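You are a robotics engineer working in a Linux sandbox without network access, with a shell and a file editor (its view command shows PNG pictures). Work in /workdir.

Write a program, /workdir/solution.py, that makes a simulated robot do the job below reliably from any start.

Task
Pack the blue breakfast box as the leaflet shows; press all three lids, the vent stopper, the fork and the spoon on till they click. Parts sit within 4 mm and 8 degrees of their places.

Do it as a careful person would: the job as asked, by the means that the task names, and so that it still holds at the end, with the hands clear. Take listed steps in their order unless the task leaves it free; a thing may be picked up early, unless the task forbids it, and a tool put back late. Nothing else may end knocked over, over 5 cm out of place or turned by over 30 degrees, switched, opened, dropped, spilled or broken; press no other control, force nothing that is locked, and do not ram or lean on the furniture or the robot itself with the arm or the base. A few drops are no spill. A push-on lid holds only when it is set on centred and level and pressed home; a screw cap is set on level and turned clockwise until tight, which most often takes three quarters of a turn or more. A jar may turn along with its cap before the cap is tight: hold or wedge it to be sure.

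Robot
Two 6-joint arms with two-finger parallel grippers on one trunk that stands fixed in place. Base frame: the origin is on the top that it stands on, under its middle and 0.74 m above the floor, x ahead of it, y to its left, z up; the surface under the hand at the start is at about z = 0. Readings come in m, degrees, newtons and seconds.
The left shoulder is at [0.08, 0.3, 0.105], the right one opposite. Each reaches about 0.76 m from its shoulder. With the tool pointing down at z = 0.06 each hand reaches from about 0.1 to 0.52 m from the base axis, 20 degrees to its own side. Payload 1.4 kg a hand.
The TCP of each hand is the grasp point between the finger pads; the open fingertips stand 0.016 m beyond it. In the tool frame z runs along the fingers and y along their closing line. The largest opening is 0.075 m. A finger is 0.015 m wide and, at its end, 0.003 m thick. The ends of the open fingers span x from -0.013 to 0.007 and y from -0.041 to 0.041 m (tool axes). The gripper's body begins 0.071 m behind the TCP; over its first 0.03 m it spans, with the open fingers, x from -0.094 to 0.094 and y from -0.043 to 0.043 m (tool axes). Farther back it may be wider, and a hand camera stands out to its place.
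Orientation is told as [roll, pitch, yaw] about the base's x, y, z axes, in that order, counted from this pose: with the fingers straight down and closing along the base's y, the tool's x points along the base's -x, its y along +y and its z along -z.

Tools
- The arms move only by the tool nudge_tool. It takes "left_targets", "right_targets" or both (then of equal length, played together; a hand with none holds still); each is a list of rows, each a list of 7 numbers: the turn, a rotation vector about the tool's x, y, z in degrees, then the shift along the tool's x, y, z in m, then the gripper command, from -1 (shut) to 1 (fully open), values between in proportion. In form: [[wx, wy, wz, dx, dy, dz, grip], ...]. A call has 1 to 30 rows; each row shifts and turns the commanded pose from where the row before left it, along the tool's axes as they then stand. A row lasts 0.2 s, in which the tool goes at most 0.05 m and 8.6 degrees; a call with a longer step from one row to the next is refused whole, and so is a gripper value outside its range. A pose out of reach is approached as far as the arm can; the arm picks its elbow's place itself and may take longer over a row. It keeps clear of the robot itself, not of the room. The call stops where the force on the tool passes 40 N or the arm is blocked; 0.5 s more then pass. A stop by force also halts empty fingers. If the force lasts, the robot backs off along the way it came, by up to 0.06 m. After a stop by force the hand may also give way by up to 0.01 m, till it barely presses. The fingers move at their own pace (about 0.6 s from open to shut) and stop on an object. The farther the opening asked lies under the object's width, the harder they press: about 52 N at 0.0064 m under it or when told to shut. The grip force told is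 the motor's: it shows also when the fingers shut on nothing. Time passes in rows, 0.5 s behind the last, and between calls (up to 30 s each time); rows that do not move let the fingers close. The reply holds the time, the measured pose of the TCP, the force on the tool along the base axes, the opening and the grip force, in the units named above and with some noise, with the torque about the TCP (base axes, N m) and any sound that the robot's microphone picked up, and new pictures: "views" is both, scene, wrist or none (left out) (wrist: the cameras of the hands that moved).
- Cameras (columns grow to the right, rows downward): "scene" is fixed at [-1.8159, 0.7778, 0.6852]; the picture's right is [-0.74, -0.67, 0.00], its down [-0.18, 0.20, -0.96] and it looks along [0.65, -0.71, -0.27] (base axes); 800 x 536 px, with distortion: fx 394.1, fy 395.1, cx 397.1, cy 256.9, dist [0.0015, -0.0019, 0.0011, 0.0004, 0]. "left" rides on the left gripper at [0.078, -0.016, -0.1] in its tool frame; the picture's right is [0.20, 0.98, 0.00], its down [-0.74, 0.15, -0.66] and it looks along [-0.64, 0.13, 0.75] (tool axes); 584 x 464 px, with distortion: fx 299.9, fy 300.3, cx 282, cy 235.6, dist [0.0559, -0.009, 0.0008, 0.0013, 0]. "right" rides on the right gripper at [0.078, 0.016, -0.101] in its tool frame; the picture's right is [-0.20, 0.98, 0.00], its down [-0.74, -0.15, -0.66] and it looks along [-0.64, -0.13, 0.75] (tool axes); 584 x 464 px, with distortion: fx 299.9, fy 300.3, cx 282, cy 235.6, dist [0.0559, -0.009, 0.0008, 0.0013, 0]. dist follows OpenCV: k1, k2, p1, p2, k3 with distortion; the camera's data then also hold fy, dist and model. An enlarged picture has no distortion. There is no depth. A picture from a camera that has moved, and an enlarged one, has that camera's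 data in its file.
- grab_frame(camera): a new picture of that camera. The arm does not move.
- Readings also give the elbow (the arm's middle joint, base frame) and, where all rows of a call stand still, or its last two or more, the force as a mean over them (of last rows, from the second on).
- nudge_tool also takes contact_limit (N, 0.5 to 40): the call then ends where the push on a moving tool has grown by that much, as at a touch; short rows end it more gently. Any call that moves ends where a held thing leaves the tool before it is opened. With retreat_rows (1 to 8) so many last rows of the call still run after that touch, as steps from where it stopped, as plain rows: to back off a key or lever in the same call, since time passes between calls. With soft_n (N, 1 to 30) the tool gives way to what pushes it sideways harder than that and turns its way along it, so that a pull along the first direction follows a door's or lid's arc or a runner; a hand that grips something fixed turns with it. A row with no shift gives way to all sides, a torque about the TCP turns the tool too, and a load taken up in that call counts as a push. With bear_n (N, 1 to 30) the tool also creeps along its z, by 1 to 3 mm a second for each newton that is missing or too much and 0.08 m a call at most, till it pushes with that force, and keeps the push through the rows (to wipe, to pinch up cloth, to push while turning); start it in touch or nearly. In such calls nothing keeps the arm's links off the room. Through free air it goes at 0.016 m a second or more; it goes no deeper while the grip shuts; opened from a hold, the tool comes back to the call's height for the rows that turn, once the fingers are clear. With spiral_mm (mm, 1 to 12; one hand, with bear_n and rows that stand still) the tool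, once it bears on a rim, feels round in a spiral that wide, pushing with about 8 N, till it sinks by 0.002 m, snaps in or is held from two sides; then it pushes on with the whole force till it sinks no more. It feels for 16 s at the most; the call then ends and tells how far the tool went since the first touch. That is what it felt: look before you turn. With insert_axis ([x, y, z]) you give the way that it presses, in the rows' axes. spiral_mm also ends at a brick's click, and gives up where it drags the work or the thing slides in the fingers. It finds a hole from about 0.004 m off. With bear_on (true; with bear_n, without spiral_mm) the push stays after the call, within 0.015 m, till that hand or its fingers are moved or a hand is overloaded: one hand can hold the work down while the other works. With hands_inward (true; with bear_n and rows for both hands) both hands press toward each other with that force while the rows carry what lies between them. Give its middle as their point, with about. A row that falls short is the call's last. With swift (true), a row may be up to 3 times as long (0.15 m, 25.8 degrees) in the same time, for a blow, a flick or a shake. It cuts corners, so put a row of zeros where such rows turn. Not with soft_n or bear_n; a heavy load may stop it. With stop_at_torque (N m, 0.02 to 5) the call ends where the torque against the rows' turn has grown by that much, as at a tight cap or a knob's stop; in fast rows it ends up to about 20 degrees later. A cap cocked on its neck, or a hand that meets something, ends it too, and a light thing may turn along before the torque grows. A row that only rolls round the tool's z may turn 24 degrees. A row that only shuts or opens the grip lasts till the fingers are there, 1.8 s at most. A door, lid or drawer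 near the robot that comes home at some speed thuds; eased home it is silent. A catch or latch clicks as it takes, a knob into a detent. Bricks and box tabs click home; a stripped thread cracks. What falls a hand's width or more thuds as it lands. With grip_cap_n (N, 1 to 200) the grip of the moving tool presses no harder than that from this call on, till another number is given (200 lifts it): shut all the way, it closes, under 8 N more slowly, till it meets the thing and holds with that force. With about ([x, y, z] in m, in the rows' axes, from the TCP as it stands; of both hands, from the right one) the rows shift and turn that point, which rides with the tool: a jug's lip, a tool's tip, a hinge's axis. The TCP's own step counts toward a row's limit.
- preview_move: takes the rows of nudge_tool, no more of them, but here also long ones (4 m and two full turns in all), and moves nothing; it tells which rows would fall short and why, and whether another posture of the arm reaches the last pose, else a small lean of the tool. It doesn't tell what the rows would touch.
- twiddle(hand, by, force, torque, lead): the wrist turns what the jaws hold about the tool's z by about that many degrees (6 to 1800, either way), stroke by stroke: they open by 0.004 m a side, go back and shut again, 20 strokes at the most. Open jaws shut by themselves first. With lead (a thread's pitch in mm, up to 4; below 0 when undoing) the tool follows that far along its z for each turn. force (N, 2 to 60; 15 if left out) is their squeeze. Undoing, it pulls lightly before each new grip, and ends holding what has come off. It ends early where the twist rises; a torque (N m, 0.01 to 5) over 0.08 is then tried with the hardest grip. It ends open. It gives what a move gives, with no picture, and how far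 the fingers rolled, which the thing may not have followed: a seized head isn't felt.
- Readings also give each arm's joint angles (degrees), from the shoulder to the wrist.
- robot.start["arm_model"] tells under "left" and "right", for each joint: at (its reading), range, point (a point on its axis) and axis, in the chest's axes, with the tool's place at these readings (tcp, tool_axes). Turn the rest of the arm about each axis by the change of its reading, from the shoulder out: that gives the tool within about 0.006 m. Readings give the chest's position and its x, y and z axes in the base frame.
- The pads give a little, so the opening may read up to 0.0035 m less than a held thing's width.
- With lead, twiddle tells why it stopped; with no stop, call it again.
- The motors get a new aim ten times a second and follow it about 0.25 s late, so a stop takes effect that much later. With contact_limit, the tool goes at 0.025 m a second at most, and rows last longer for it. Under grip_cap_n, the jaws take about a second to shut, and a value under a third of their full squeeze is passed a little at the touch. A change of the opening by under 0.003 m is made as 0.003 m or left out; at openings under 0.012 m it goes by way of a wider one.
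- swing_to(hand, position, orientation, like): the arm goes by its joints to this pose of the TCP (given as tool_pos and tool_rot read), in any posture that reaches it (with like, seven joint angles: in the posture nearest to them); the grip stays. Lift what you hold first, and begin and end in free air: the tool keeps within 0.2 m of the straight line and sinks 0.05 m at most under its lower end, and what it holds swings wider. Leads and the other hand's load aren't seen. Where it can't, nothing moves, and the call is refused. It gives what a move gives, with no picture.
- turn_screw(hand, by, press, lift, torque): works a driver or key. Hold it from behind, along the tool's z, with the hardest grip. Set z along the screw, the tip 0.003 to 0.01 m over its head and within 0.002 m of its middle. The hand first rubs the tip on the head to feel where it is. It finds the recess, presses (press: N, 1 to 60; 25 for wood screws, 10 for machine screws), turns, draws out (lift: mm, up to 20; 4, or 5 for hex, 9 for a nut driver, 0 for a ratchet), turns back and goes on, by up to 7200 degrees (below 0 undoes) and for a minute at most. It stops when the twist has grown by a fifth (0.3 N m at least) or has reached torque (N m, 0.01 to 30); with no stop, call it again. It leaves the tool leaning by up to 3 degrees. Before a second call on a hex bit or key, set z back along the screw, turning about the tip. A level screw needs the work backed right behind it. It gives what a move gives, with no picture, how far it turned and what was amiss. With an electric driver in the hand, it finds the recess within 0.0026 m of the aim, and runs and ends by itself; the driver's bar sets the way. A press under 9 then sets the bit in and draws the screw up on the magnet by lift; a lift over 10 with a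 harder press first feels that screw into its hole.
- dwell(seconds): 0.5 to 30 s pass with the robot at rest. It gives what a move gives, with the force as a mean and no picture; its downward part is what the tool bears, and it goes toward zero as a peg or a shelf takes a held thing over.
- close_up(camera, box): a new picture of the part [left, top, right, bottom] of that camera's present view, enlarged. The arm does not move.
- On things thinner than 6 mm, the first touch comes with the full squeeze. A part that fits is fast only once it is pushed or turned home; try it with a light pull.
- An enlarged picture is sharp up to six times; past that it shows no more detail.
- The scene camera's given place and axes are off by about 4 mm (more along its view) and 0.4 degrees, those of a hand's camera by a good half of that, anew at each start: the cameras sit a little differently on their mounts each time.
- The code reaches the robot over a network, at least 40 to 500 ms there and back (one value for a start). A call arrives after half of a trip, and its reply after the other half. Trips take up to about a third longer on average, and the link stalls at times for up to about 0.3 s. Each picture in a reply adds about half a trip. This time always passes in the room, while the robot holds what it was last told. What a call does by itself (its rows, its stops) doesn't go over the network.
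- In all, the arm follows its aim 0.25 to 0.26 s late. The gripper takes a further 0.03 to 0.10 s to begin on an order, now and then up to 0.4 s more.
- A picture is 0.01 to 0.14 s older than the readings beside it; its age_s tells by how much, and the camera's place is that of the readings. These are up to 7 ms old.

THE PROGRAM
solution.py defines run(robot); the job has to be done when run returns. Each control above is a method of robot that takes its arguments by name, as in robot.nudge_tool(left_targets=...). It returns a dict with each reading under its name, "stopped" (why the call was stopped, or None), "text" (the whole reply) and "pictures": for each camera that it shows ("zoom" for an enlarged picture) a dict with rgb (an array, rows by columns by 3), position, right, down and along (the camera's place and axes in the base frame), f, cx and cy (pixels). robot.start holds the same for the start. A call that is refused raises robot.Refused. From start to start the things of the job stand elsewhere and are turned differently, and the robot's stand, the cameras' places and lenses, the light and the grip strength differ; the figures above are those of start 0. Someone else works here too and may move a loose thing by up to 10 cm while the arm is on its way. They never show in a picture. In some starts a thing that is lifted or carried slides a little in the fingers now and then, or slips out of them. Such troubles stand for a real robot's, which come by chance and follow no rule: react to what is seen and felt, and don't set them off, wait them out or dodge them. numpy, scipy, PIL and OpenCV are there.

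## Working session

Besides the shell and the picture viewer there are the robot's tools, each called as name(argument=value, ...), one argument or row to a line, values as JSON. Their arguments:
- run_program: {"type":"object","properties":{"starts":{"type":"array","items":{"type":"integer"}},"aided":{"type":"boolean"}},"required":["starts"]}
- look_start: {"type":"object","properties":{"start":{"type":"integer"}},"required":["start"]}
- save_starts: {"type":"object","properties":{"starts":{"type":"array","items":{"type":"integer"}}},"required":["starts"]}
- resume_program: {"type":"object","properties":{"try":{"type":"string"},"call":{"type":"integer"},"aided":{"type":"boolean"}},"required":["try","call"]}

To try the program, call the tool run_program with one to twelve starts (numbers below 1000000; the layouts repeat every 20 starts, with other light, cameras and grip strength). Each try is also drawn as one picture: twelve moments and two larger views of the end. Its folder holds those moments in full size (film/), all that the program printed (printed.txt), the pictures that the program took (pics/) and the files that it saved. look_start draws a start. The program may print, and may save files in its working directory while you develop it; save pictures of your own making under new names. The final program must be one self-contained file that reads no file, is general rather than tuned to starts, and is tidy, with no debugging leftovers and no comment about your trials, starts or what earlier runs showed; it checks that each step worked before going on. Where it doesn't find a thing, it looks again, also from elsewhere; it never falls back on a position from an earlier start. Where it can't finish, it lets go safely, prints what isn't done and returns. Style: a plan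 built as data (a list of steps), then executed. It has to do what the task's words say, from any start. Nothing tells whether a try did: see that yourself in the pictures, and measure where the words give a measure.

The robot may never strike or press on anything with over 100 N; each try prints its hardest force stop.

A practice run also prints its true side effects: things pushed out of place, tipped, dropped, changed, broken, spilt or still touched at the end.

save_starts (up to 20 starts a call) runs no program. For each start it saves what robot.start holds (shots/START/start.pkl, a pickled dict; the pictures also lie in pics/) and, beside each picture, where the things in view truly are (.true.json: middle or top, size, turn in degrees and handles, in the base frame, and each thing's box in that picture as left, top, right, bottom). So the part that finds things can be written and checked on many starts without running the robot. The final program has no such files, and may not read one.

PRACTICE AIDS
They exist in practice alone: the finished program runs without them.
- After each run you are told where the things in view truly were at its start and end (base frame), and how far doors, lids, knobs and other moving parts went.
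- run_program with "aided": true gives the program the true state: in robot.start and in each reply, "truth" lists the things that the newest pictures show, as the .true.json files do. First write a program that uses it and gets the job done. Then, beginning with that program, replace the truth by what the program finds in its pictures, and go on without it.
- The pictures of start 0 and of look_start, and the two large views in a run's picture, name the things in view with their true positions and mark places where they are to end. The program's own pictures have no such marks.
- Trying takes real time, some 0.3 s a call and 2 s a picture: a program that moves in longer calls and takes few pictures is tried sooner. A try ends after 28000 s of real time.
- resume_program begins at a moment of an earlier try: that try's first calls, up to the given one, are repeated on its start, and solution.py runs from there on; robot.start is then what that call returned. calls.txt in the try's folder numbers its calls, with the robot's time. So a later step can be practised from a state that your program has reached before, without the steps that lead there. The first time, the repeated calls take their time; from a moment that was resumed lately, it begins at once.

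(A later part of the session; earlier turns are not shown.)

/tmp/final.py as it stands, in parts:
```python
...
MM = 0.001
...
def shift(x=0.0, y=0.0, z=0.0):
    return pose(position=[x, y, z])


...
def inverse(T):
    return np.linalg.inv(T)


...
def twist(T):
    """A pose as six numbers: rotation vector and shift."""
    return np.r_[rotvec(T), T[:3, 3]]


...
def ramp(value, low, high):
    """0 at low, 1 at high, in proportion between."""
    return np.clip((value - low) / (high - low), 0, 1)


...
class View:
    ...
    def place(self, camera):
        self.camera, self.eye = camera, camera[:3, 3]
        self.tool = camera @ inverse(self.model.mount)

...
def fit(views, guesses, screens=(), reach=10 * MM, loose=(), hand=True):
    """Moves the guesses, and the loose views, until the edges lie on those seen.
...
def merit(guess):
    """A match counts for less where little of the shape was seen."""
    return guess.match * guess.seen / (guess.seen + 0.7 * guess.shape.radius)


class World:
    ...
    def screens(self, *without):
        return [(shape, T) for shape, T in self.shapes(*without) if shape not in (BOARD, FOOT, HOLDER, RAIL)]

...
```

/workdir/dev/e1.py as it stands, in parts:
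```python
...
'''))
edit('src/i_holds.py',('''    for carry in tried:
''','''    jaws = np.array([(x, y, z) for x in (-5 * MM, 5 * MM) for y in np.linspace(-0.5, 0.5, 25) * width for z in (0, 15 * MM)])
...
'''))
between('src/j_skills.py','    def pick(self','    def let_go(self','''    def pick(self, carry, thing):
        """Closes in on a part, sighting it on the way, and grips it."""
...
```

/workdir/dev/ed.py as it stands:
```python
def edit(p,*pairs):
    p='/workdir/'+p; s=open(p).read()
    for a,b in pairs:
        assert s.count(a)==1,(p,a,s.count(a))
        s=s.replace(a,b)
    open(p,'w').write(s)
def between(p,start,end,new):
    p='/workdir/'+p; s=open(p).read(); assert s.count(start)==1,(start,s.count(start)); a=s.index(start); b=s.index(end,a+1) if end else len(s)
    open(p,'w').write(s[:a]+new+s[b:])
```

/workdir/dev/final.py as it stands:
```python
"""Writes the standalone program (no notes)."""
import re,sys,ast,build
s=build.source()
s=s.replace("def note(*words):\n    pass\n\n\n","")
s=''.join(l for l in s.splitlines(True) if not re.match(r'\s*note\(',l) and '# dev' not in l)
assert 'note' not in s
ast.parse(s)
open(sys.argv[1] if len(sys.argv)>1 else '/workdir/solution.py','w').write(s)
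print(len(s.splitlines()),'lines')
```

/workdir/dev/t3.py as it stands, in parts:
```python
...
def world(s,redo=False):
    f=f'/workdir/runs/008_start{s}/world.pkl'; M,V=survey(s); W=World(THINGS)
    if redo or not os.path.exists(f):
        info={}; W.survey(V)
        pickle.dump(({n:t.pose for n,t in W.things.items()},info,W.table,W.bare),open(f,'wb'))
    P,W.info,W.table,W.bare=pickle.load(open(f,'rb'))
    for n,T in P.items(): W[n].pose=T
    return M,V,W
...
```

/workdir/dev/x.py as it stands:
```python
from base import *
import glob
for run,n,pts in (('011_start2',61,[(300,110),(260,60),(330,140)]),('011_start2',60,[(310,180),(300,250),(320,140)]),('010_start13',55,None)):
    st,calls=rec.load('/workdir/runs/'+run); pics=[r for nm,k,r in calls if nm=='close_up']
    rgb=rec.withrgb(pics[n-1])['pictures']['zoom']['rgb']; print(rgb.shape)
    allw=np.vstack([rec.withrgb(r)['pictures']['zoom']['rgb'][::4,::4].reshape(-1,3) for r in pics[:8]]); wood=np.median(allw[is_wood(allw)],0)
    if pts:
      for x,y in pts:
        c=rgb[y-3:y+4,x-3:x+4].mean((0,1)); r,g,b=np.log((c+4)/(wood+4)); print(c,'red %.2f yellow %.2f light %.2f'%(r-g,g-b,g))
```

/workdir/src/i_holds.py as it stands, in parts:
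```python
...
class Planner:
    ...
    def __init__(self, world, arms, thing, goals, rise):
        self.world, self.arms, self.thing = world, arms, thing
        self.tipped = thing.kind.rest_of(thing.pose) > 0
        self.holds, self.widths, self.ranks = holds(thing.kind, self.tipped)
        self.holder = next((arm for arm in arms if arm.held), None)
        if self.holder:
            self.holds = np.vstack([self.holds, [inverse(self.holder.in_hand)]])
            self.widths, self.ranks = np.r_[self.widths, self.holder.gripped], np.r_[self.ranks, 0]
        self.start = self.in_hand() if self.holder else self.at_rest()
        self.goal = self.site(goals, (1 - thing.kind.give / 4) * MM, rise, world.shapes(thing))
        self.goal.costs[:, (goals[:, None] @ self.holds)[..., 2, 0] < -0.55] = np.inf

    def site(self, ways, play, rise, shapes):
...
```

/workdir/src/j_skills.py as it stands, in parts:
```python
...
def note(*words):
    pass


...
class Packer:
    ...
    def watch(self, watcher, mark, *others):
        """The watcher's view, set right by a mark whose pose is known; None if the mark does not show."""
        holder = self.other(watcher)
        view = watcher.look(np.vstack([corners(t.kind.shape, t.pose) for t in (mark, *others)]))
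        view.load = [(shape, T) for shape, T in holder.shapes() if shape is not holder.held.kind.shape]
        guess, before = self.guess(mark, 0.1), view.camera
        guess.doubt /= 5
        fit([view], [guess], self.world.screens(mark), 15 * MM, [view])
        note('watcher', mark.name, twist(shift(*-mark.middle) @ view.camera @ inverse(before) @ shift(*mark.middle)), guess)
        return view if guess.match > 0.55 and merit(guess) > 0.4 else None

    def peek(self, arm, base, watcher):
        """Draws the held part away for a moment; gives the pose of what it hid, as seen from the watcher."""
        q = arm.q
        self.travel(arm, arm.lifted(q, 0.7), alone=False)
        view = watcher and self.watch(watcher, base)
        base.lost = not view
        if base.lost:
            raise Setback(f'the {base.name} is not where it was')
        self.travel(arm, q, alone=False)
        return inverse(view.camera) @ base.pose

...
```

```bash
cd /workdir; ./lg 025_start18 0 999 170 | grep -v '^ *\.' 
```

```text
['020_start18', '340', '1']
#0/0 STEP stopper
#7/3 orient stopper 31.8 m0.53 s301 90 m0.90 s299 180 m0.39 s381
#8/3 allows right [173.4 -425.6 20.5] None
#8/3 carry stopper ('right', 12, 'relay', 0, 0)
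#10/4 sight stopper [0.1 -2.5 -0.3 -0.4 -0.9 -0.2] m0.94 s93
#12/5 sight stopper [0.2 -0.9 -0.3 0.8 0.3 -0.1] m0.90 s93
#14/5 down 1.01 [-0.2 0.2 0 -1.9 -1 -0.9]
#29/8 orient stopper 9.18 m0.46 s288 92.7 m0.95 s307 180 m0.38 s379
#29/8 carry stopper ('right', 10.5, '', 43, 50)
#31/9 sight stopper [-1.4 -2.3 0.3 1.2 0.2 -0.3] m0.95 s98
#33/10 sight stopper [2.5 3.9 -1.2 0.2 0 -0.3] m0.86 s110
#35/10 down 0.347 [-0.1 0.1 0 -0.6 -0.5 0.1]
#42/11 sight box lid [0.1 -0.2 -0.1 2.3 -0.9 -0.6] m0.93 s651
#43/12 watcher box lid [-1.3 0.5 -0.3 3.7 7.9 1.6] m0.78 s831
#43/12 held stopper [-0.1 -1.4 0 -0.1 0.2 1.6] m0.81 s115
#43/12 slid? [-0.1 -1.4 0 -0.1 0.2 1.6] m0.81 s115
#43/12 sight box lid [0 -0.1 0 0 0 -0.1] m0.84 s1482
#43/12 at est(73.8 -3.2 106.4 0)
#46/13 sight box lid [0 0 -0.2 0.4 -0.7 -0.2] m0.92 s620
#47/14 watcher box lid [1.5 -1.9 0.5 -0.8 -5.7 -2] m0.54 s965
#47/14 held stopper [0 0.1 0 -0.1 -0.1 0.2] m0.53 s52
#47/14 slid? [0.1 11.7 0 -5.6 -0.3 5.6] m0.88 s54
#47/14 sight box lid [0 0 0 0 0 0] m0.92 s620
#47/14 at est(70.5 -3 72.3 0)
#49/15 sight box lid [-0.1 0 0.3 -1.2 1.3 0.2] m0.85 s530
#50/16 watcher box lid [-1.2 0.3 -0.2 3 8.5 1.5] m0.73 s777
#50/16 held stopper [0 0 0 0 0 -0.1] m0.52 s99
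#50/16 sight box lid [0 0 0 0 0.1 -0.1] m0.77 s1310
#50/16 at est(75 -1.1 65.7 0)
#50/16 down 1.09 1.14 1.04
#51/16 press 10 [0.5 -0.3 0.2 -3.7 -0.6 1.5]
#52/16 press 15 [0.8 -0.2 0.5 -4.2 -1.2 2]
#53/16 press 20 [0.7 -0.2 0.7 -4.6 -1.7 2.3]
#54/16 press 25 [0.7 -0.3 0.7 -5.1 -2.2 2.6]
#55/16 press 30 [1 -0.3 0.8 -6 -3.1 3.4]
#56/16 press 35 [1.2 -0.4 0.9 -6.5 -3.7 4.1]
#57/16 press 40 [1.1 -0.5 1.1 -7.7 -5 4.9]
#58/16 press 45 [1.4 -0.8 1.6 -8.9 -5.6 6.1]
#59/16 press 50 [1.4 -1.1 1.6 -9.3 -5.7 6.1]
#60/16 press 55 [1.4 -1.2 1.6 -10.2 -5.9 6.3]
#61/16 press 60 [1.6 -1.1 1.5 -10.2 -6.5 6.7]
#62/16 press 65 [1.6 -1.1 1.4 -10.7 -6.9 7.2]
#63/16 press 70 [1.6 -1.2 1.5 -11 -7.1 7.5]
#64/16 pressed False [1 2.7 0.2 -2 -3.3 1.9]
#66/17 sight box lid [0 0 -0.7 -1.4 2.2 0.5] m0.89 s582
#67/18 watcher box lid [-1.2 0.3 -0.1 3.1 8.3 1.9] m0.77 s835
#67/18 held stopper [0 -1.9 0 2.6 -0.1 -4] m0.54 s122
#67/18 slid? [0 -9.4 0 5.7 0 -4.4] m0.96 s122
#67/18 sight box lid [0.1 0 0 0 0.1 -0.2] m0.82 s1412
#67/18 at est(80.6 -3.9 96.9 0)
#70/19 sight box lid [0 0 -0.2 1.1 -0.9 -0.2] m0.93 s611
#71/20 watcher box lid [-1.1 0.3 -0.3 4.2 7.6 1.6] m0.72 s809
#71/20 held stopper [0 -2.7 0 0.8 0.2 0.1] m0.84 s115
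#71/20 slid? [0 -2.7 0 0.8 0.2 0.1] m0.84 s115
#71/20 sight box lid [0 0 0 0 0 -0.1] m0.80 s1416
#71/20 at est(73.6 -1.9 79 0)
#75/21 sight box lid [0 0 0 0.1 -0.1 -0.2] m0.89 s594
#76/22 watcher box lid [1.5 -1.9 0.6 -0.8 -5.3 -2.1] m0.54 s946
#76/22 held stopper [0 0 0 0 0 0] m0.95 s40
#76/22 sight box lid [0 0 0 0 0 0] m0.89 s594
#76/22 at est(73.5 -1.6 65.9 0)
#76/22 down 0.438 1.33 1.3
#77/22 press 10 [0.4 -0.5 0.3 -1.4 -1.2 1.5]
#78/22 press 15 [0.2 -0.6 0.3 -2.4 -1.3 1.3]
#79/22 press 20 [0.2 -0.5 0.5 -3.3 -1.5 1.2]
#80/22 press 25 [0.3 -0.8 0.5 -3.9 -2 1.5]
#81/22 press 30 [0.4 -0.8 0.5 -5.4 -2.1 2.2]
#82/22 pressed True [0.6 0.4 -0.1 -0.7 -0.2 0.2]
#87/23 sight box lid [0 0.1 0.3 -3.7 -0.1 0.9] m0.92 s490
#87/23 sight stopper [0 0 0 0.3 0.1 -0.1] m0.99 s90
#87/23 seated [0 0 0 0 -0.1 -0.1] est(74 -1.7 64.4 0)
```

resume_program(
  try="020_start14",
  call=410,
  aided=true,
)

```text
start 14: the program ran to its end; ended at 912 s after 41 calls; force stops 0; side effects: none; picture: runs/026_start14/film.png
truly, at the start (base frame, m): blue breakfast box middle [0.245, -0.002, 0.028], turned -102.0 degrees; long divider middle [0.354, 0.178, 0.033], turned -90.0 degrees; short divider middle [0.209, 0.18, 0.033], turned 0.0 degrees; green dip pot middle [0.16, 0.422, 0.028], turned 93.0 degrees; red dip pot middle [0.184, 0.345, 0.028], turned -90.0 degrees; toasted sandwich middle [0.45, 0.311, 0.024], turned 117.0 degrees; toasted sandwich middle [0.376, 0.444, 0.024], turned -37.0 degrees; green pot lid middle [0.264, 0.26, 0.015], turned -90.0 degrees; red pot lid middle [0.078, 0.155, 0.005], turned 89.0 degrees; box lid middle [0.403, -0.346, 0.026], turned 12.0 degrees; orange fork middle [0.171, -0.258, 0.023], turned -88.0 degrees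; orange spoon middle [0.231, -0.256, 0.023], turned -88.0 degrees; grey packing board middle [0.294, 0.285, 0.013], turned -90.0 degrees; black packing board middle [0.282, -0.301, 0.009], turned -88.0 degrees; napkin middle [0.276, -0.57, 0.024], its own corners [[0.283, -0.585, 0.001], [0.339, -0.651, 0.005], [0.352, -0.579, 0.031], [0.157, -0.483, 0.003]], 23% lying open; leaflet middle [0.562, 0.008, 0.133], turned -90.0 degrees
truly, at the end (base frame, m): blue breakfast box middle [0.243, -0.001, 0.028], turned -102.0 degrees; box lid middle [0.243, -0.001, 0.064], turned -102.0 degrees; orange vent stopper middle [0.228, -0.073, 0.063], turned -26.0 degrees; orange fork middle [0.171, -0.258, 0.023], turned -88.0 degrees; orange spoon middle [0.231, -0.256, 0.023], turned -88.0 degrees; napkin middle [0.276, -0.57, 0.024], its own corners [[0.283, -0.585, 0.001], [0.339, -0.651, 0.005], [0.352, -0.579, 0.031], [0.157, -0.483, 0.003]], 23% lying open; black packing board middle [0.282, -0.301, 0.009], turned -88.0 degrees; grey packing board middle [0.294, 0.285, 0.013], turned -90.0 degrees
```

resume_program(
  try="016_start3",
  call=117,
  aided=true,
)

```text
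start 3: the program ran to its end; ended at 430 s after 84 calls; force stops 0; side effects: none; picture: runs/027_start3/film.png
truly, at the start (base frame, m): blue breakfast box middle [0.281, -0.025, 0.028], turned -107.0 degrees; long divider middle [0.354, 0.178, 0.033], turned -90.0 degrees; short divider middle [0.209, 0.18, 0.033], turned 0.0 degrees; green dip pot middle [0.382, 0.473, 0.021], turned 175.0 degrees; red dip pot middle [0.184, 0.345, 0.028], turned -90.0 degrees; toasted sandwich middle [0.405, 0.367, 0.026], turned -7.0 degrees; toasted sandwich middle [0.373, 0.291, 0.026], turned -170.0 degrees; green pot lid middle [0.264, 0.26, 0.015], turned -90.0 degrees; red pot lid middle [0.131, 0.182, 0.012], turned 78.0 degrees; box lid middle [0.342, -0.275, 0.026], turned -88.0 degrees; orange fork middle [0.172, -0.264, 0.023], turned -88.0 degrees; orange spoon middle [0.232, -0.262, 0.023], turned -88.0 degrees; grey packing board middle [0.294, 0.285, 0.013], turned -90.0 degrees; black packing board middle [0.283, -0.307, 0.009], turned -88.0 degrees; leaflet middle [0.566, -0.034, 0.133], turned -91.0 degrees; napkin middle [0.276, -0.57, 0.024], its own corners [[0.283, -0.585, 0.001], [0.339, -0.651, 0.005], [0.352, -0.579, 0.031], [0.157, -0.483, 0.003]], 23% lying open
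truly, at the end (base frame, m): blue breakfast box middle [0.281, -0.024, 0.028], turned -107.0 degrees; long divider middle [0.274, -0.045, 0.027], turned -107.0 degrees; short divider middle [0.264, -0.08, 0.027], turned -106.0 degrees; green dip pot middle [0.293, -0.089, 0.022], turned -29.0 degrees; red dip pot middle [0.235, -0.071, 0.022], turned -77.0 degrees; toasted sandwich middle [0.405, 0.367, 0.026], turned -7.0 degrees; toasted sandwich middle [0.373, 0.291, 0.026], turned -170.0 degrees; green pot lid middle [0.264, 0.26, 0.015], turned -90.0 degrees; red pot lid middle [0.13, 0.182, 0.012], turned 78.0 degrees; box lid middle [0.342, -0.275, 0.026], turned -88.0 degrees; orange vent stopper middle [0.131, -0.12, 0.009], turned 8.0 degrees; orange fork middle [0.172, -0.264, 0.023], turned -88.0 degrees; orange spoon middle [0.232, -0.262, 0.023], turned -88.0 degrees; napkin middle [0.276, -0.57, 0.024], its own corners [[0.283, -0.585, 0.001], [0.339, -0.651, 0.005], [0.352, -0.579, 0.031], [0.157, -0.483, 0.003]], 23% lying open; black packing board middle [0.283, -0.307, 0.009], turned -88.0 degrees; grey packing board middle [0.294, 0.285, 0.013], turned -90.0 degrees
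```

```bash
cd /workdir; ./nl 026_start14 027_start3
```

```text
== 026_start14
#0/0 STEP stopper
#7/3 orient stopper 0.000501 m0.93 s287 90 m0.48 s314 180 m0.66 s380
#8/3 allows right [135.8 -172.1 34 ] right hand would fall short: row 8 (row 8: the arm would meet the robot's body; short by 0.018 m and 0 degrees; n
#9/3 allows right [135.8 -172.1 34 ] right hand would fall short: row 7, 8 (row 7: the arm would meet the robot's body; short by 0.007 m and 0 degrees
#10/3 allows right [135.8 -172.1 34 ] None
#10/3 carry stopper ('right', 1.7, '', 0, 0)
#23/7 slid? [0 2.4 0 -1.2 0.1 0.5] m0.78 s89
#35/11 pressed True [-0.4 0.5 0 1.3 0 -0.2]
#40/12 seated [0 0 0 -0.9 0.1 -0.1] est(74.3 -1.3 63.1 0) true(73.5 0.3 63 0 t0)
== 027_start3
#0/0 STEP green pot
#6/3 orient green pot 0.00255 m0.14 s946 90 m0.80 s802 180 m0.15 s864
#6/3 carry green pot ('left', 12.3, 'relay', 0, 0)
#26/8 orient green pot 0.00189 m0.17 s942 90 m0.84 s910 167 m0.22 s896
#27/8 allows left [265.5 337.2 40.2] None
#28/8 allows left [190.2 70.5 26.4] None
#28/8 carry green pot ('left', 10.8, 'relay', 45, 45)
#50/13 orient green pot 0.00369 m0.83 s945 90 m0.34 s819 180 m0.73 s850
#53/13 allows right [200.1 65.6 39.1] None
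#53/13 carry green pot ('right', 2.1, '', 10, 10)
#83/22 seated [0 0 0 0 -0.7 0.3] est(58.7 30.5 22.2 0) true(58.7 30.5 22 0 t0)
```

```bash
cd /workdir; ./py - <<'EOF'
from ed import *
between('src/j_skills.py',"        guess, before = self.guess(mark, 0.1), view.camera\n","    def peek(",
'''        fits = []
        for aside in (0, 8 * MM, -8 * MM):
            if all(guess.match < 0.85 for guess, _ in fits):
                guess, moved = self.guess(mark, 0.1), copy(view)
                guess.doubt /= 5
                moved.place(view.camera @ shift(y=aside))
                fit([moved], [guess], self.world.screens(mark), (8 if aside else 15) * MM, [moved])
                fits.append((guess, moved))
        guess, moved = max(fits, key=lambda pair: merit(pair[0]))
        note('watcher', mark.name, twist(shift(*-mark.middle) @ moved.camera @ inverse(view.camera) @ shift(*mark.middle)), *[g for g, _ in fits])
        return moved if guess.match > 0.55 and merit(guess) > 0.4 else None

''')
edit('src/i_holds.py',
("""        self.goal.costs[:, (goals[:, None] @ self.holds)[..., 2, 0] < -0.55] = np.inf
""","""        upward = (goals[:, None] @ self.holds)[..., 2, :3]
        self.goal.costs += np.where(upward[..., 0] < -0.55, np.inf, 3 * ramp(upward[..., 2], -0.82, -0.7))
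"""))
EOF
./py final.py /tmp/x.py
```

```text
1914 lines
```

run_program(
  starts=[26,34,36,38,21,35],
  aided=true,
)

```text
start 26: the program ran to its end; ended at 445 s after 263 calls; force stops 0; side effects: none; picture: runs/028_start26/film.png
truly, at the start (base frame, m): blue breakfast box middle [0.286, 0.203, 0.028], turned -90.0 degrees; long divider middle [0.354, 0.378, 0.033], turned -90.0 degrees; short divider middle [0.209, 0.38, 0.033], turned 0.0 degrees; green dip pot middle [0.101, 0.532, 0.018], turned 6.0 degrees; red dip pot middle [0.184, 0.545, 0.028], turned -90.0 degrees; toasted sandwich middle [0.461, 0.559, 0.023], turned 127.0 degrees; toasted sandwich middle [0.358, 0.567, 0.026], turned -105.0 degrees; green pot lid middle [0.264, 0.46, 0.015], turned -90.0 degrees; red pot lid middle [0.397, 0.431, 0.015], turned -2.0 degrees; box lid middle [0.391, -0.117, 0.026], turned 167.0 degrees; orange fork middle [0.172, -0.039, 0.023], turned -93.0 degrees; orange spoon middle [0.231, -0.042, 0.023], turned -93.0 degrees; napkin middle [0.276, -0.37, 0.024], its own corners [[0.283, -0.385, 0.001], [0.339, -0.451, 0.005], [0.352, -0.379, 0.031], [0.157, -0.283, 0.003]], 23% lying open; grey packing board middle [0.294, 0.485, 0.013], turned -90.0 degrees; black packing board middle [0.279, -0.091, 0.009], turned -93.0 degrees; black parts board middle [0.334, 0.5, -0.271], turned -90.0 degrees
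truly, at the end (base frame, m): blue breakfast box middle [0.284, 0.203, 0.028], turned -90.0 degrees; long divider middle [0.284, 0.182, 0.027], turned -90.0 degrees; short divider middle [0.283, 0.146, 0.027], turned -90.0 degrees; green dip pot middle [0.313, 0.145, 0.022], turned 23.0 degrees; red dip pot middle [0.254, 0.146, 0.022], turned 117.0 degrees; toasted sandwich middle [0.461, 0.559, 0.023], turned 127.0 degrees; toasted sandwich middle [0.257, 0.241, 0.02], turned 90.0 degrees; green pot lid middle [0.313, 0.145, 0.037], turned 121.0 degrees; red pot lid middle [0.254, 0.146, 0.037], turned -108.0 degrees; box lid middle [0.391, -0.117, 0.026], turned 167.0 degrees; orange fork middle [0.172, -0.039, 0.023], turned -93.0 degrees; orange spoon middle [0.231, -0.042, 0.023], turned -93.0 degrees; grey packing board middle [0.294, 0.485, 0.013], turned -90.0 degrees; napkin middle [0.276, -0.37, 0.024], its own corners [[0.283, -0.385, 0.001], [0.339, -0.451, 0.005], [0.352, -0.379, 0.031], [0.157, -0.283, 0.003]], 23% lying open
/tmp/sol.py:1418: RuntimeWarning: invalid value encountered in scalar subtract
  detour = (self.start.least + self.goal.least).min() - self.start.least.min() - self.goal.least.min()
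Stopped, as no hand can take the second sandwich to its place. Not done: second sandwich, box lid, stopper, fork, spoon

start 34: the program ran to its end; ended at 948 s after 436 calls; force stops 0; side effects: none; picture: runs/028_start34/film.png
truly, at the start (base frame, m): blue breakfast box middle [0.245, -0.002, 0.028], turned -102.0 degrees; long divider middle [0.354, 0.178, 0.033], turned -90.0 degrees; short divider middle [0.209, 0.18, 0.033], turned 0.0 degrees; green dip pot middle [0.16, 0.422, 0.028], turned 93.0 degrees; red dip pot middle [0.184, 0.345, 0.028], turned -90.0 degrees; toasted sandwich middle [0.45, 0.311, 0.024], turned 117.0 degrees; toasted sandwich middle [0.376, 0.444, 0.024], turned -37.0 degrees; red pot lid middle [0.078, 0.155, 0.005], turned 89.0 degrees; box lid middle [0.403, -0.346, 0.026], turned 12.0 degrees; orange fork middle [0.171, -0.258, 0.023], turned -88.0 degrees; orange spoon middle [0.231, -0.256, 0.023], turned -88.0 degrees; grey packing board middle [0.294, 0.285, 0.013], turned -90.0 degrees; black packing board middle [0.282, -0.301, 0.009], turned -88.0 degrees; napkin middle [0.276, -0.57, 0.024], its own corners [[0.283, -0.585, 0.001], [0.339, -0.651, 0.005], [0.352, -0.579, 0.031], [0.157, -0.483, 0.003]], 23% lying open; leaflet middle [0.562, 0.008, 0.133], turned -90.0 degrees
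truly, at the end (base frame, m): blue breakfast box middle [0.254, 0.007, 0.028], turned -99.0 degrees; long divider middle [0.25, -0.014, 0.027], turned -99.0 degrees; short divider middle [0.245, -0.05, 0.027], turned -99.0 degrees; toasted sandwich middle [0.223, 0.049, 0.02], turned 81.0 degrees; toasted sandwich middle [0.286, 0.038, 0.02], turned -97.0 degrees; green pot lid middle [0.275, -0.065, 0.037], turned 20.0 degrees; red pot lid middle [0.213, -0.056, 0.037], turned -40.0 degrees; box lid middle [0.403, -0.346, 0.026], turned 12.0 degrees; orange fork middle [0.171, -0.258, 0.023], turned -88.0 degrees; orange spoon middle [0.231, -0.256, 0.023], turned -88.0 degrees; napkin middle [0.276, -0.57, 0.024], its own corners [[0.283, -0.585, 0.001], [0.339, -0.651, 0.005], [0.352, -0.579, 0.031], [0.157, -0.483, 0.003]], 23% lying open; black packing board middle [0.282, -0.301, 0.009], turned -88.0 degrees; grey packing board middle [0.294, 0.285, 0.013], turned -90.0 degrees
Stopped, as the second sandwich is not to be seen. Not done: second sandwich, box lid, stopper, fork, spoon

start 36: the program ran to its end; ended at 979 s after 495 calls; force stops 0; side effects: none; picture: runs/028_start36/film.png
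truly, at the start (base frame, m): blue breakfast box middle [0.317, -0.078, 0.028], turned -104.0 degrees; long divider middle [0.404, 0.128, 0.033], turned -90.0 degrees; short divider middle [0.259, 0.13, 0.033], turned 0.0 degrees; green dip pot middle [0.175, 0.103, 0.023], turned -60.0 degrees; red dip pot middle [0.234, 0.295, 0.028], turned -90.0 degrees; toasted sandwich middle [0.394, 0.323, 0.026], turned 179.0 degrees; toasted sandwich middle [0.419, 0.218, 0.026], turned 0.0 degrees; green pot lid middle [0.314, 0.21, 0.015], turned -90.0 degrees; red pot lid middle [0.285, 0.391, 0.013], turned 1.0 degrees; box lid middle [0.404, -0.325, 0.026], turned -90.0 degrees; orange fork middle [0.234, -0.309, 0.023], turned -90.0 degrees; orange spoon middle [0.294, -0.308, 0.023], turned -90.0 degrees; black packing board middle [0.344, -0.355, 0.009], turned -90.0 degrees; grey packing board middle [0.344, 0.235, 0.013], turned -90.0 degrees; leaflet middle [0.608, -0.072, 0.133], turned -87.0 degrees; napkin middle [0.326, -0.62, 0.024], its own corners [[0.333, -0.635, 0.001], [0.389, -0.701, 0.005], [0.402, -0.629, 0.031], [0.207, -0.533, 0.003]], 23% lying open
truly, at the end (base frame, m): blue breakfast box middle [0.32, -0.083, 0.028], turned -104.0 degrees; long divider middle [0.315, -0.104, 0.027], turned -104.0 degrees; toasted sandwich middle [0.303, -0.041, 0.02], turned 76.0 degrees; toasted sandwich middle [0.357, -0.053, 0.02], turned -103.0 degrees; box lid middle [0.32, -0.083, 0.064], turned -104.0 degrees; orange vent stopper middle [0.302, -0.155, 0.063], turned -117.0 degrees; orange fork middle [0.279, -0.072, 0.068], turned -104.0 degrees; orange spoon middle [0.362, -0.093, 0.068], turned -105.0 degrees; napkin middle [0.326, -0.62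, 0.024], its own corners [[0.333, -0.635, 0.001], [0.389, -0.701, 0.005], [0.402, -0.629, 0.031], [0.207, -0.533, 0.003]], 23% lying open; black packing board middle [0.344, -0.355, 0.009], turned -90.0 degrees; grey packing board middle [0.344, 0.235, 0.013], turned -90.0 degrees

start 38: the program ran to its end; ended at 586 s after 301 calls; force stops 0; side effects: lunch sandwich1 broken; picture: runs/028_start38/film.png
truly, at the start (base frame, m): blue breakfast box middle [0.337, -0.066, 0.028], turned -114.0 degrees; long divider middle [0.404, 0.128, 0.033], turned -90.0 degrees; short divider middle [0.259, 0.13, 0.033], turned 0.0 degrees; green dip pot middle [0.136, 0.159, 0.018], turned 177.0 degrees; red dip pot middle [0.234, 0.295, 0.028], turned -90.0 degrees; toasted sandwich middle [0.468, 0.38, 0.026], turned 16.0 degrees; toasted sandwich middle [0.419, 0.218, 0.026], turned 0.0 degrees; green pot lid middle [0.314, 0.21, 0.015], turned -90.0 degrees; red pot lid middle [0.255, 0.363, 0.015], turned -40.0 degrees; box lid middle [0.404, -0.325, 0.026], turned -90.0 degrees; orange fork middle [0.234, -0.309, 0.023], turned -90.0 degrees; orange spoon middle [0.294, -0.308, 0.023], turned -90.0 degrees; black packing board middle [0.344, -0.355, 0.009], turned -90.0 degrees; grey packing board middle [0.344, 0.235, 0.013], turned -90.0 degrees; leaflet middle [0.603, -0.075, 0.133], turned -92.0 degrees; napkin middle [0.326, -0.62, 0.024], its own corners [[0.333, -0.635, 0.001], [0.389, -0.701, 0.005], [0.402, -0.629, 0.031], [0.207, -0.533, 0.003]], 23% lying open
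truly, at the end (base frame, m): blue breakfast box middle [0.337, -0.067, 0.028], turned -114.0 degrees; long divider middle [0.328, -0.086, 0.027], turned -114.0 degrees; short divider middle [0.313, -0.119, 0.027], turned -114.0 degrees; red dip pot middle [0.285, -0.108, 0.022], turned -42.0 degrees; toasted sandwich middle [0.328, -0.02, 0.02], turned -114.0 degrees; toasted sandwich middle [0.419, 0.218, 0.026], turned 0.0 degrees; green pot lid middle [0.34, -0.133, 0.037], turned -129.0 degrees; red pot lid middle [0.285, -0.108, 0.037], turned -96.0 degrees; box lid middle [0.404, -0.325, 0.026], turned -90.0 degrees; orange vent stopper middle [0.176, -0.429, 0.009], turned 90.0 degrees; orange fork middle [0.234, -0.309, 0.023], turned -90.0 degrees; orange spoon middle [0.294, -0.308, 0.023], turned -90.0 degrees; napkin middle [0.326, -0.62, 0.024], its own corners [[0.333, -0.635, 0.001], [0.389, -0.701, 0.005], [0.402, -0.629, 0.031], [0.207, -0.533, 0.003]], 23% lying open; black packing board middle [0.344, -0.355, 0.009], turned -90.0 degrees; grey packing board middle [0.344, 0.235, 0.013], turned -90.0 degrees
/tmp/sol.py:1418: RuntimeWarning: invalid value encountered in scalar subtract
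  detour = (self.start.least + self.goal.least).min() - self.start.least.min() - self.goal.least.min()
Stopped, as there is no room to take the first sandwich. Not done: first sandwich, second sandwich, box lid, stopper, fork, spoon

start 21: the program ran to its end; ended at 709 s after 360 calls; force stops 0; side effects: lunch sandwich1 broken; picture: runs/028_start21/film.png
truly, at the start (base frame, m): blue breakfast box middle [0.326, 0.015, 0.028], turned -97.0 degrees; long divider middle [0.404, 0.228, 0.033], turned -90.0 degrees; short divider middle [0.259, 0.23, 0.033], turned 0.0 degrees; green dip pot middle [0.24, 0.146, 0.021], turned -1.0 degrees; toasted sandwich middle [0.159, 0.455, 0.016], turned -91.0 degrees; toasted sandwich middle [0.519, 0.322, 0.021], turned -109.0 degrees; green pot lid middle [0.314, 0.31, 0.015], turned -90.0 degrees; red pot lid middle [0.144, 0.194, 0.005], turned 165.0 degrees; box lid middle [0.404, -0.225, 0.026], turned -90.0 degrees; orange vent stopper middle [0.204, -0.087, 0.009], turned 105.0 degrees; orange fork middle [0.234, -0.209, 0.023], turned -90.0 degrees; orange spoon middle [0.294, -0.208, 0.023], turned -90.0 degrees; grey packing board middle [0.344, 0.335, 0.013], turned -90.0 degrees; black packing board middle [0.344, -0.255, 0.009], turned -90.0 degrees; napkin middle [0.326, -0.52, 0.024], its own corners [[0.333, -0.535, 0.001], [0.389, -0.601, 0.005], [0.402, -0.529, 0.031], [0.207, -0.433, 0.003]], 23% lying open; leaflet middle [0.596, 0.04, 0.133], turned -90.0 degrees
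truly, at the end (base frame, m): blue breakfast box middle [0.326, 0.014, 0.028], turned -97.0 degrees; long divider middle [0.323, -0.009, 0.027], turned -97.0 degrees; short divider middle [0.319, -0.044, 0.027], turned -96.0 degrees; toasted sandwich middle [0.354, 0.047, 0.02], turned 82.0 degrees; toasted sandwich middle [0.302, 0.053, 0.02], turned 83.0 degrees; green pot lid middle [0.35, -0.048, 0.037], turned -97.0 degrees; red pot lid middle [0.288, -0.04, 0.037], turned 155.0 degrees; box lid middle [0.404, -0.225, 0.026], turned -90.0 degrees; orange vent stopper middle [0.204, -0.087, 0.009], turned 105.0 degrees; orange fork middle [0.234, -0.209, 0.023], turned -90.0 degrees; orange spoon middle [0.294, -0.208, 0.023], turned -90.0 degrees; napkin middle [0.324, -0.521, 0.017], its own corners [[0.334, -0.538, 0.001], [0.392, -0.599, 0.003], [0.383, -0.533, 0.053], [0.207, -0.438, 0.003]], 23% lying open; grey packing board middle [0.344, 0.335, 0.013], turned -90.0 degrees; black packing board middle [0.344, -0.255, 0.009], turned -90.0 degrees
/tmp/sol.py:1418: RuntimeWarning: invalid value encountered in scalar subtract
  detour = (self.start.least + self.goal.least).min() - self.start.least.min() - self.goal.least.min()
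Stopped, as no hand can take the second sandwich to its place. Not done: second sandwich, box lid, stopper, fork, spoon

start 35: the program ran to its end; ended at 482 s after 267 calls; force stops 0; side effects: none; picture: runs/028_start35/film.png
truly, at the start (base frame, m): blue breakfast box middle [0.327, 0.06, 0.028], turned -98.0 degrees; long divider middle [0.404, 0.228, 0.033], turned -90.0 degrees; green dip pot middle [0.453, 0.504, 0.023], turned 83.0 degrees; red dip pot middle [0.234, 0.395, 0.028], turned -90.0 degrees; toasted sandwich middle [0.474, 0.351, 0.026], turned -153.0 degrees; toasted sandwich middle [0.166, 0.138, 0.016], turned -100.0 degrees; green pot lid middle [0.314, 0.31, 0.015], turned -90.0 degrees; box lid middle [0.404, -0.225, 0.026], turned -90.0 degrees; orange fork middle [0.234, -0.209, 0.023], turned -90.0 degrees; orange spoon middle [0.294, -0.208, 0.023], turned -90.0 degrees; grey packing board middle [0.344, 0.335, 0.013], turned -90.0 degrees; black packing board middle [0.344, -0.255, 0.009], turned -90.0 degrees; napkin middle [0.326, -0.52, 0.024], its own corners [[0.333, -0.535, 0.001], [0.389, -0.601, 0.005], [0.402, -0.529, 0.031], [0.207, -0.433, 0.003]], 23% lying open; leaflet middle [0.609, 0.019, 0.133], turned -91.0 degrees; black parts board middle [0.384, 0.35, -0.271], turned -90.0 degrees; blue cooling board middle [0.384, -0.27, -0.264], turned -90.0 degrees
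truly, at the end (base frame, m): blue breakfast box middle [0.326, 0.061, 0.028], turned -98.0 degrees; long divider middle [0.323, 0.039, 0.027], turned -98.0 degrees; short divider middle [0.318, 0.004, 0.027], turned -98.0 degrees; green dip pot middle [0.348, -0.001, 0.022], turned 5.0 degrees; red dip pot middle [0.287, 0.008, 0.022], turned -108.0 degrees; toasted sandwich middle [0.302, 0.106, 0.02], turned 81.0 degrees; toasted sandwich middle [0.166, 0.138, 0.016], turned -100.0 degrees; green pot lid middle [0.348, -0.001, 0.037], turned -20.0 degrees; red pot lid middle [0.287, 0.008, 0.037], turned 15.0 degrees; box lid middle [0.404, -0.225, 0.026], turned -90.0 degrees; orange vent stopper middle [0.259, -0.086, 0.009], turned 168.0 degrees; orange fork middle [0.234, -0.209, 0.023], turned -90.0 degrees; orange spoon middle [0.294, -0.208, 0.023], turned -90.0 degrees; napkin middle [0.326, -0.52, 0.024], its own corners [[0.333, -0.535, 0.001], [0.389, -0.601, 0.005], [0.402, -0.529, 0.031], [0.207, -0.433, 0.003]], 23% lying open; grey packing board middle [0.344, 0.335, 0.013], turned -90.0 degrees; black packing board middle [0.344, -0.255, 0.009], turned -90.0 degrees
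/tmp/sol.py:1418: RuntimeWarning: invalid value encountered in scalar subtract
  detour = (self.start.least + self.goal.least).min() - self.start.least.min() - self.goal.least.min()
Stopped, as there is no room to take the first sandwich. Not done: first sandwich, second sandwich, box lid, stopper, fork, spoon
```

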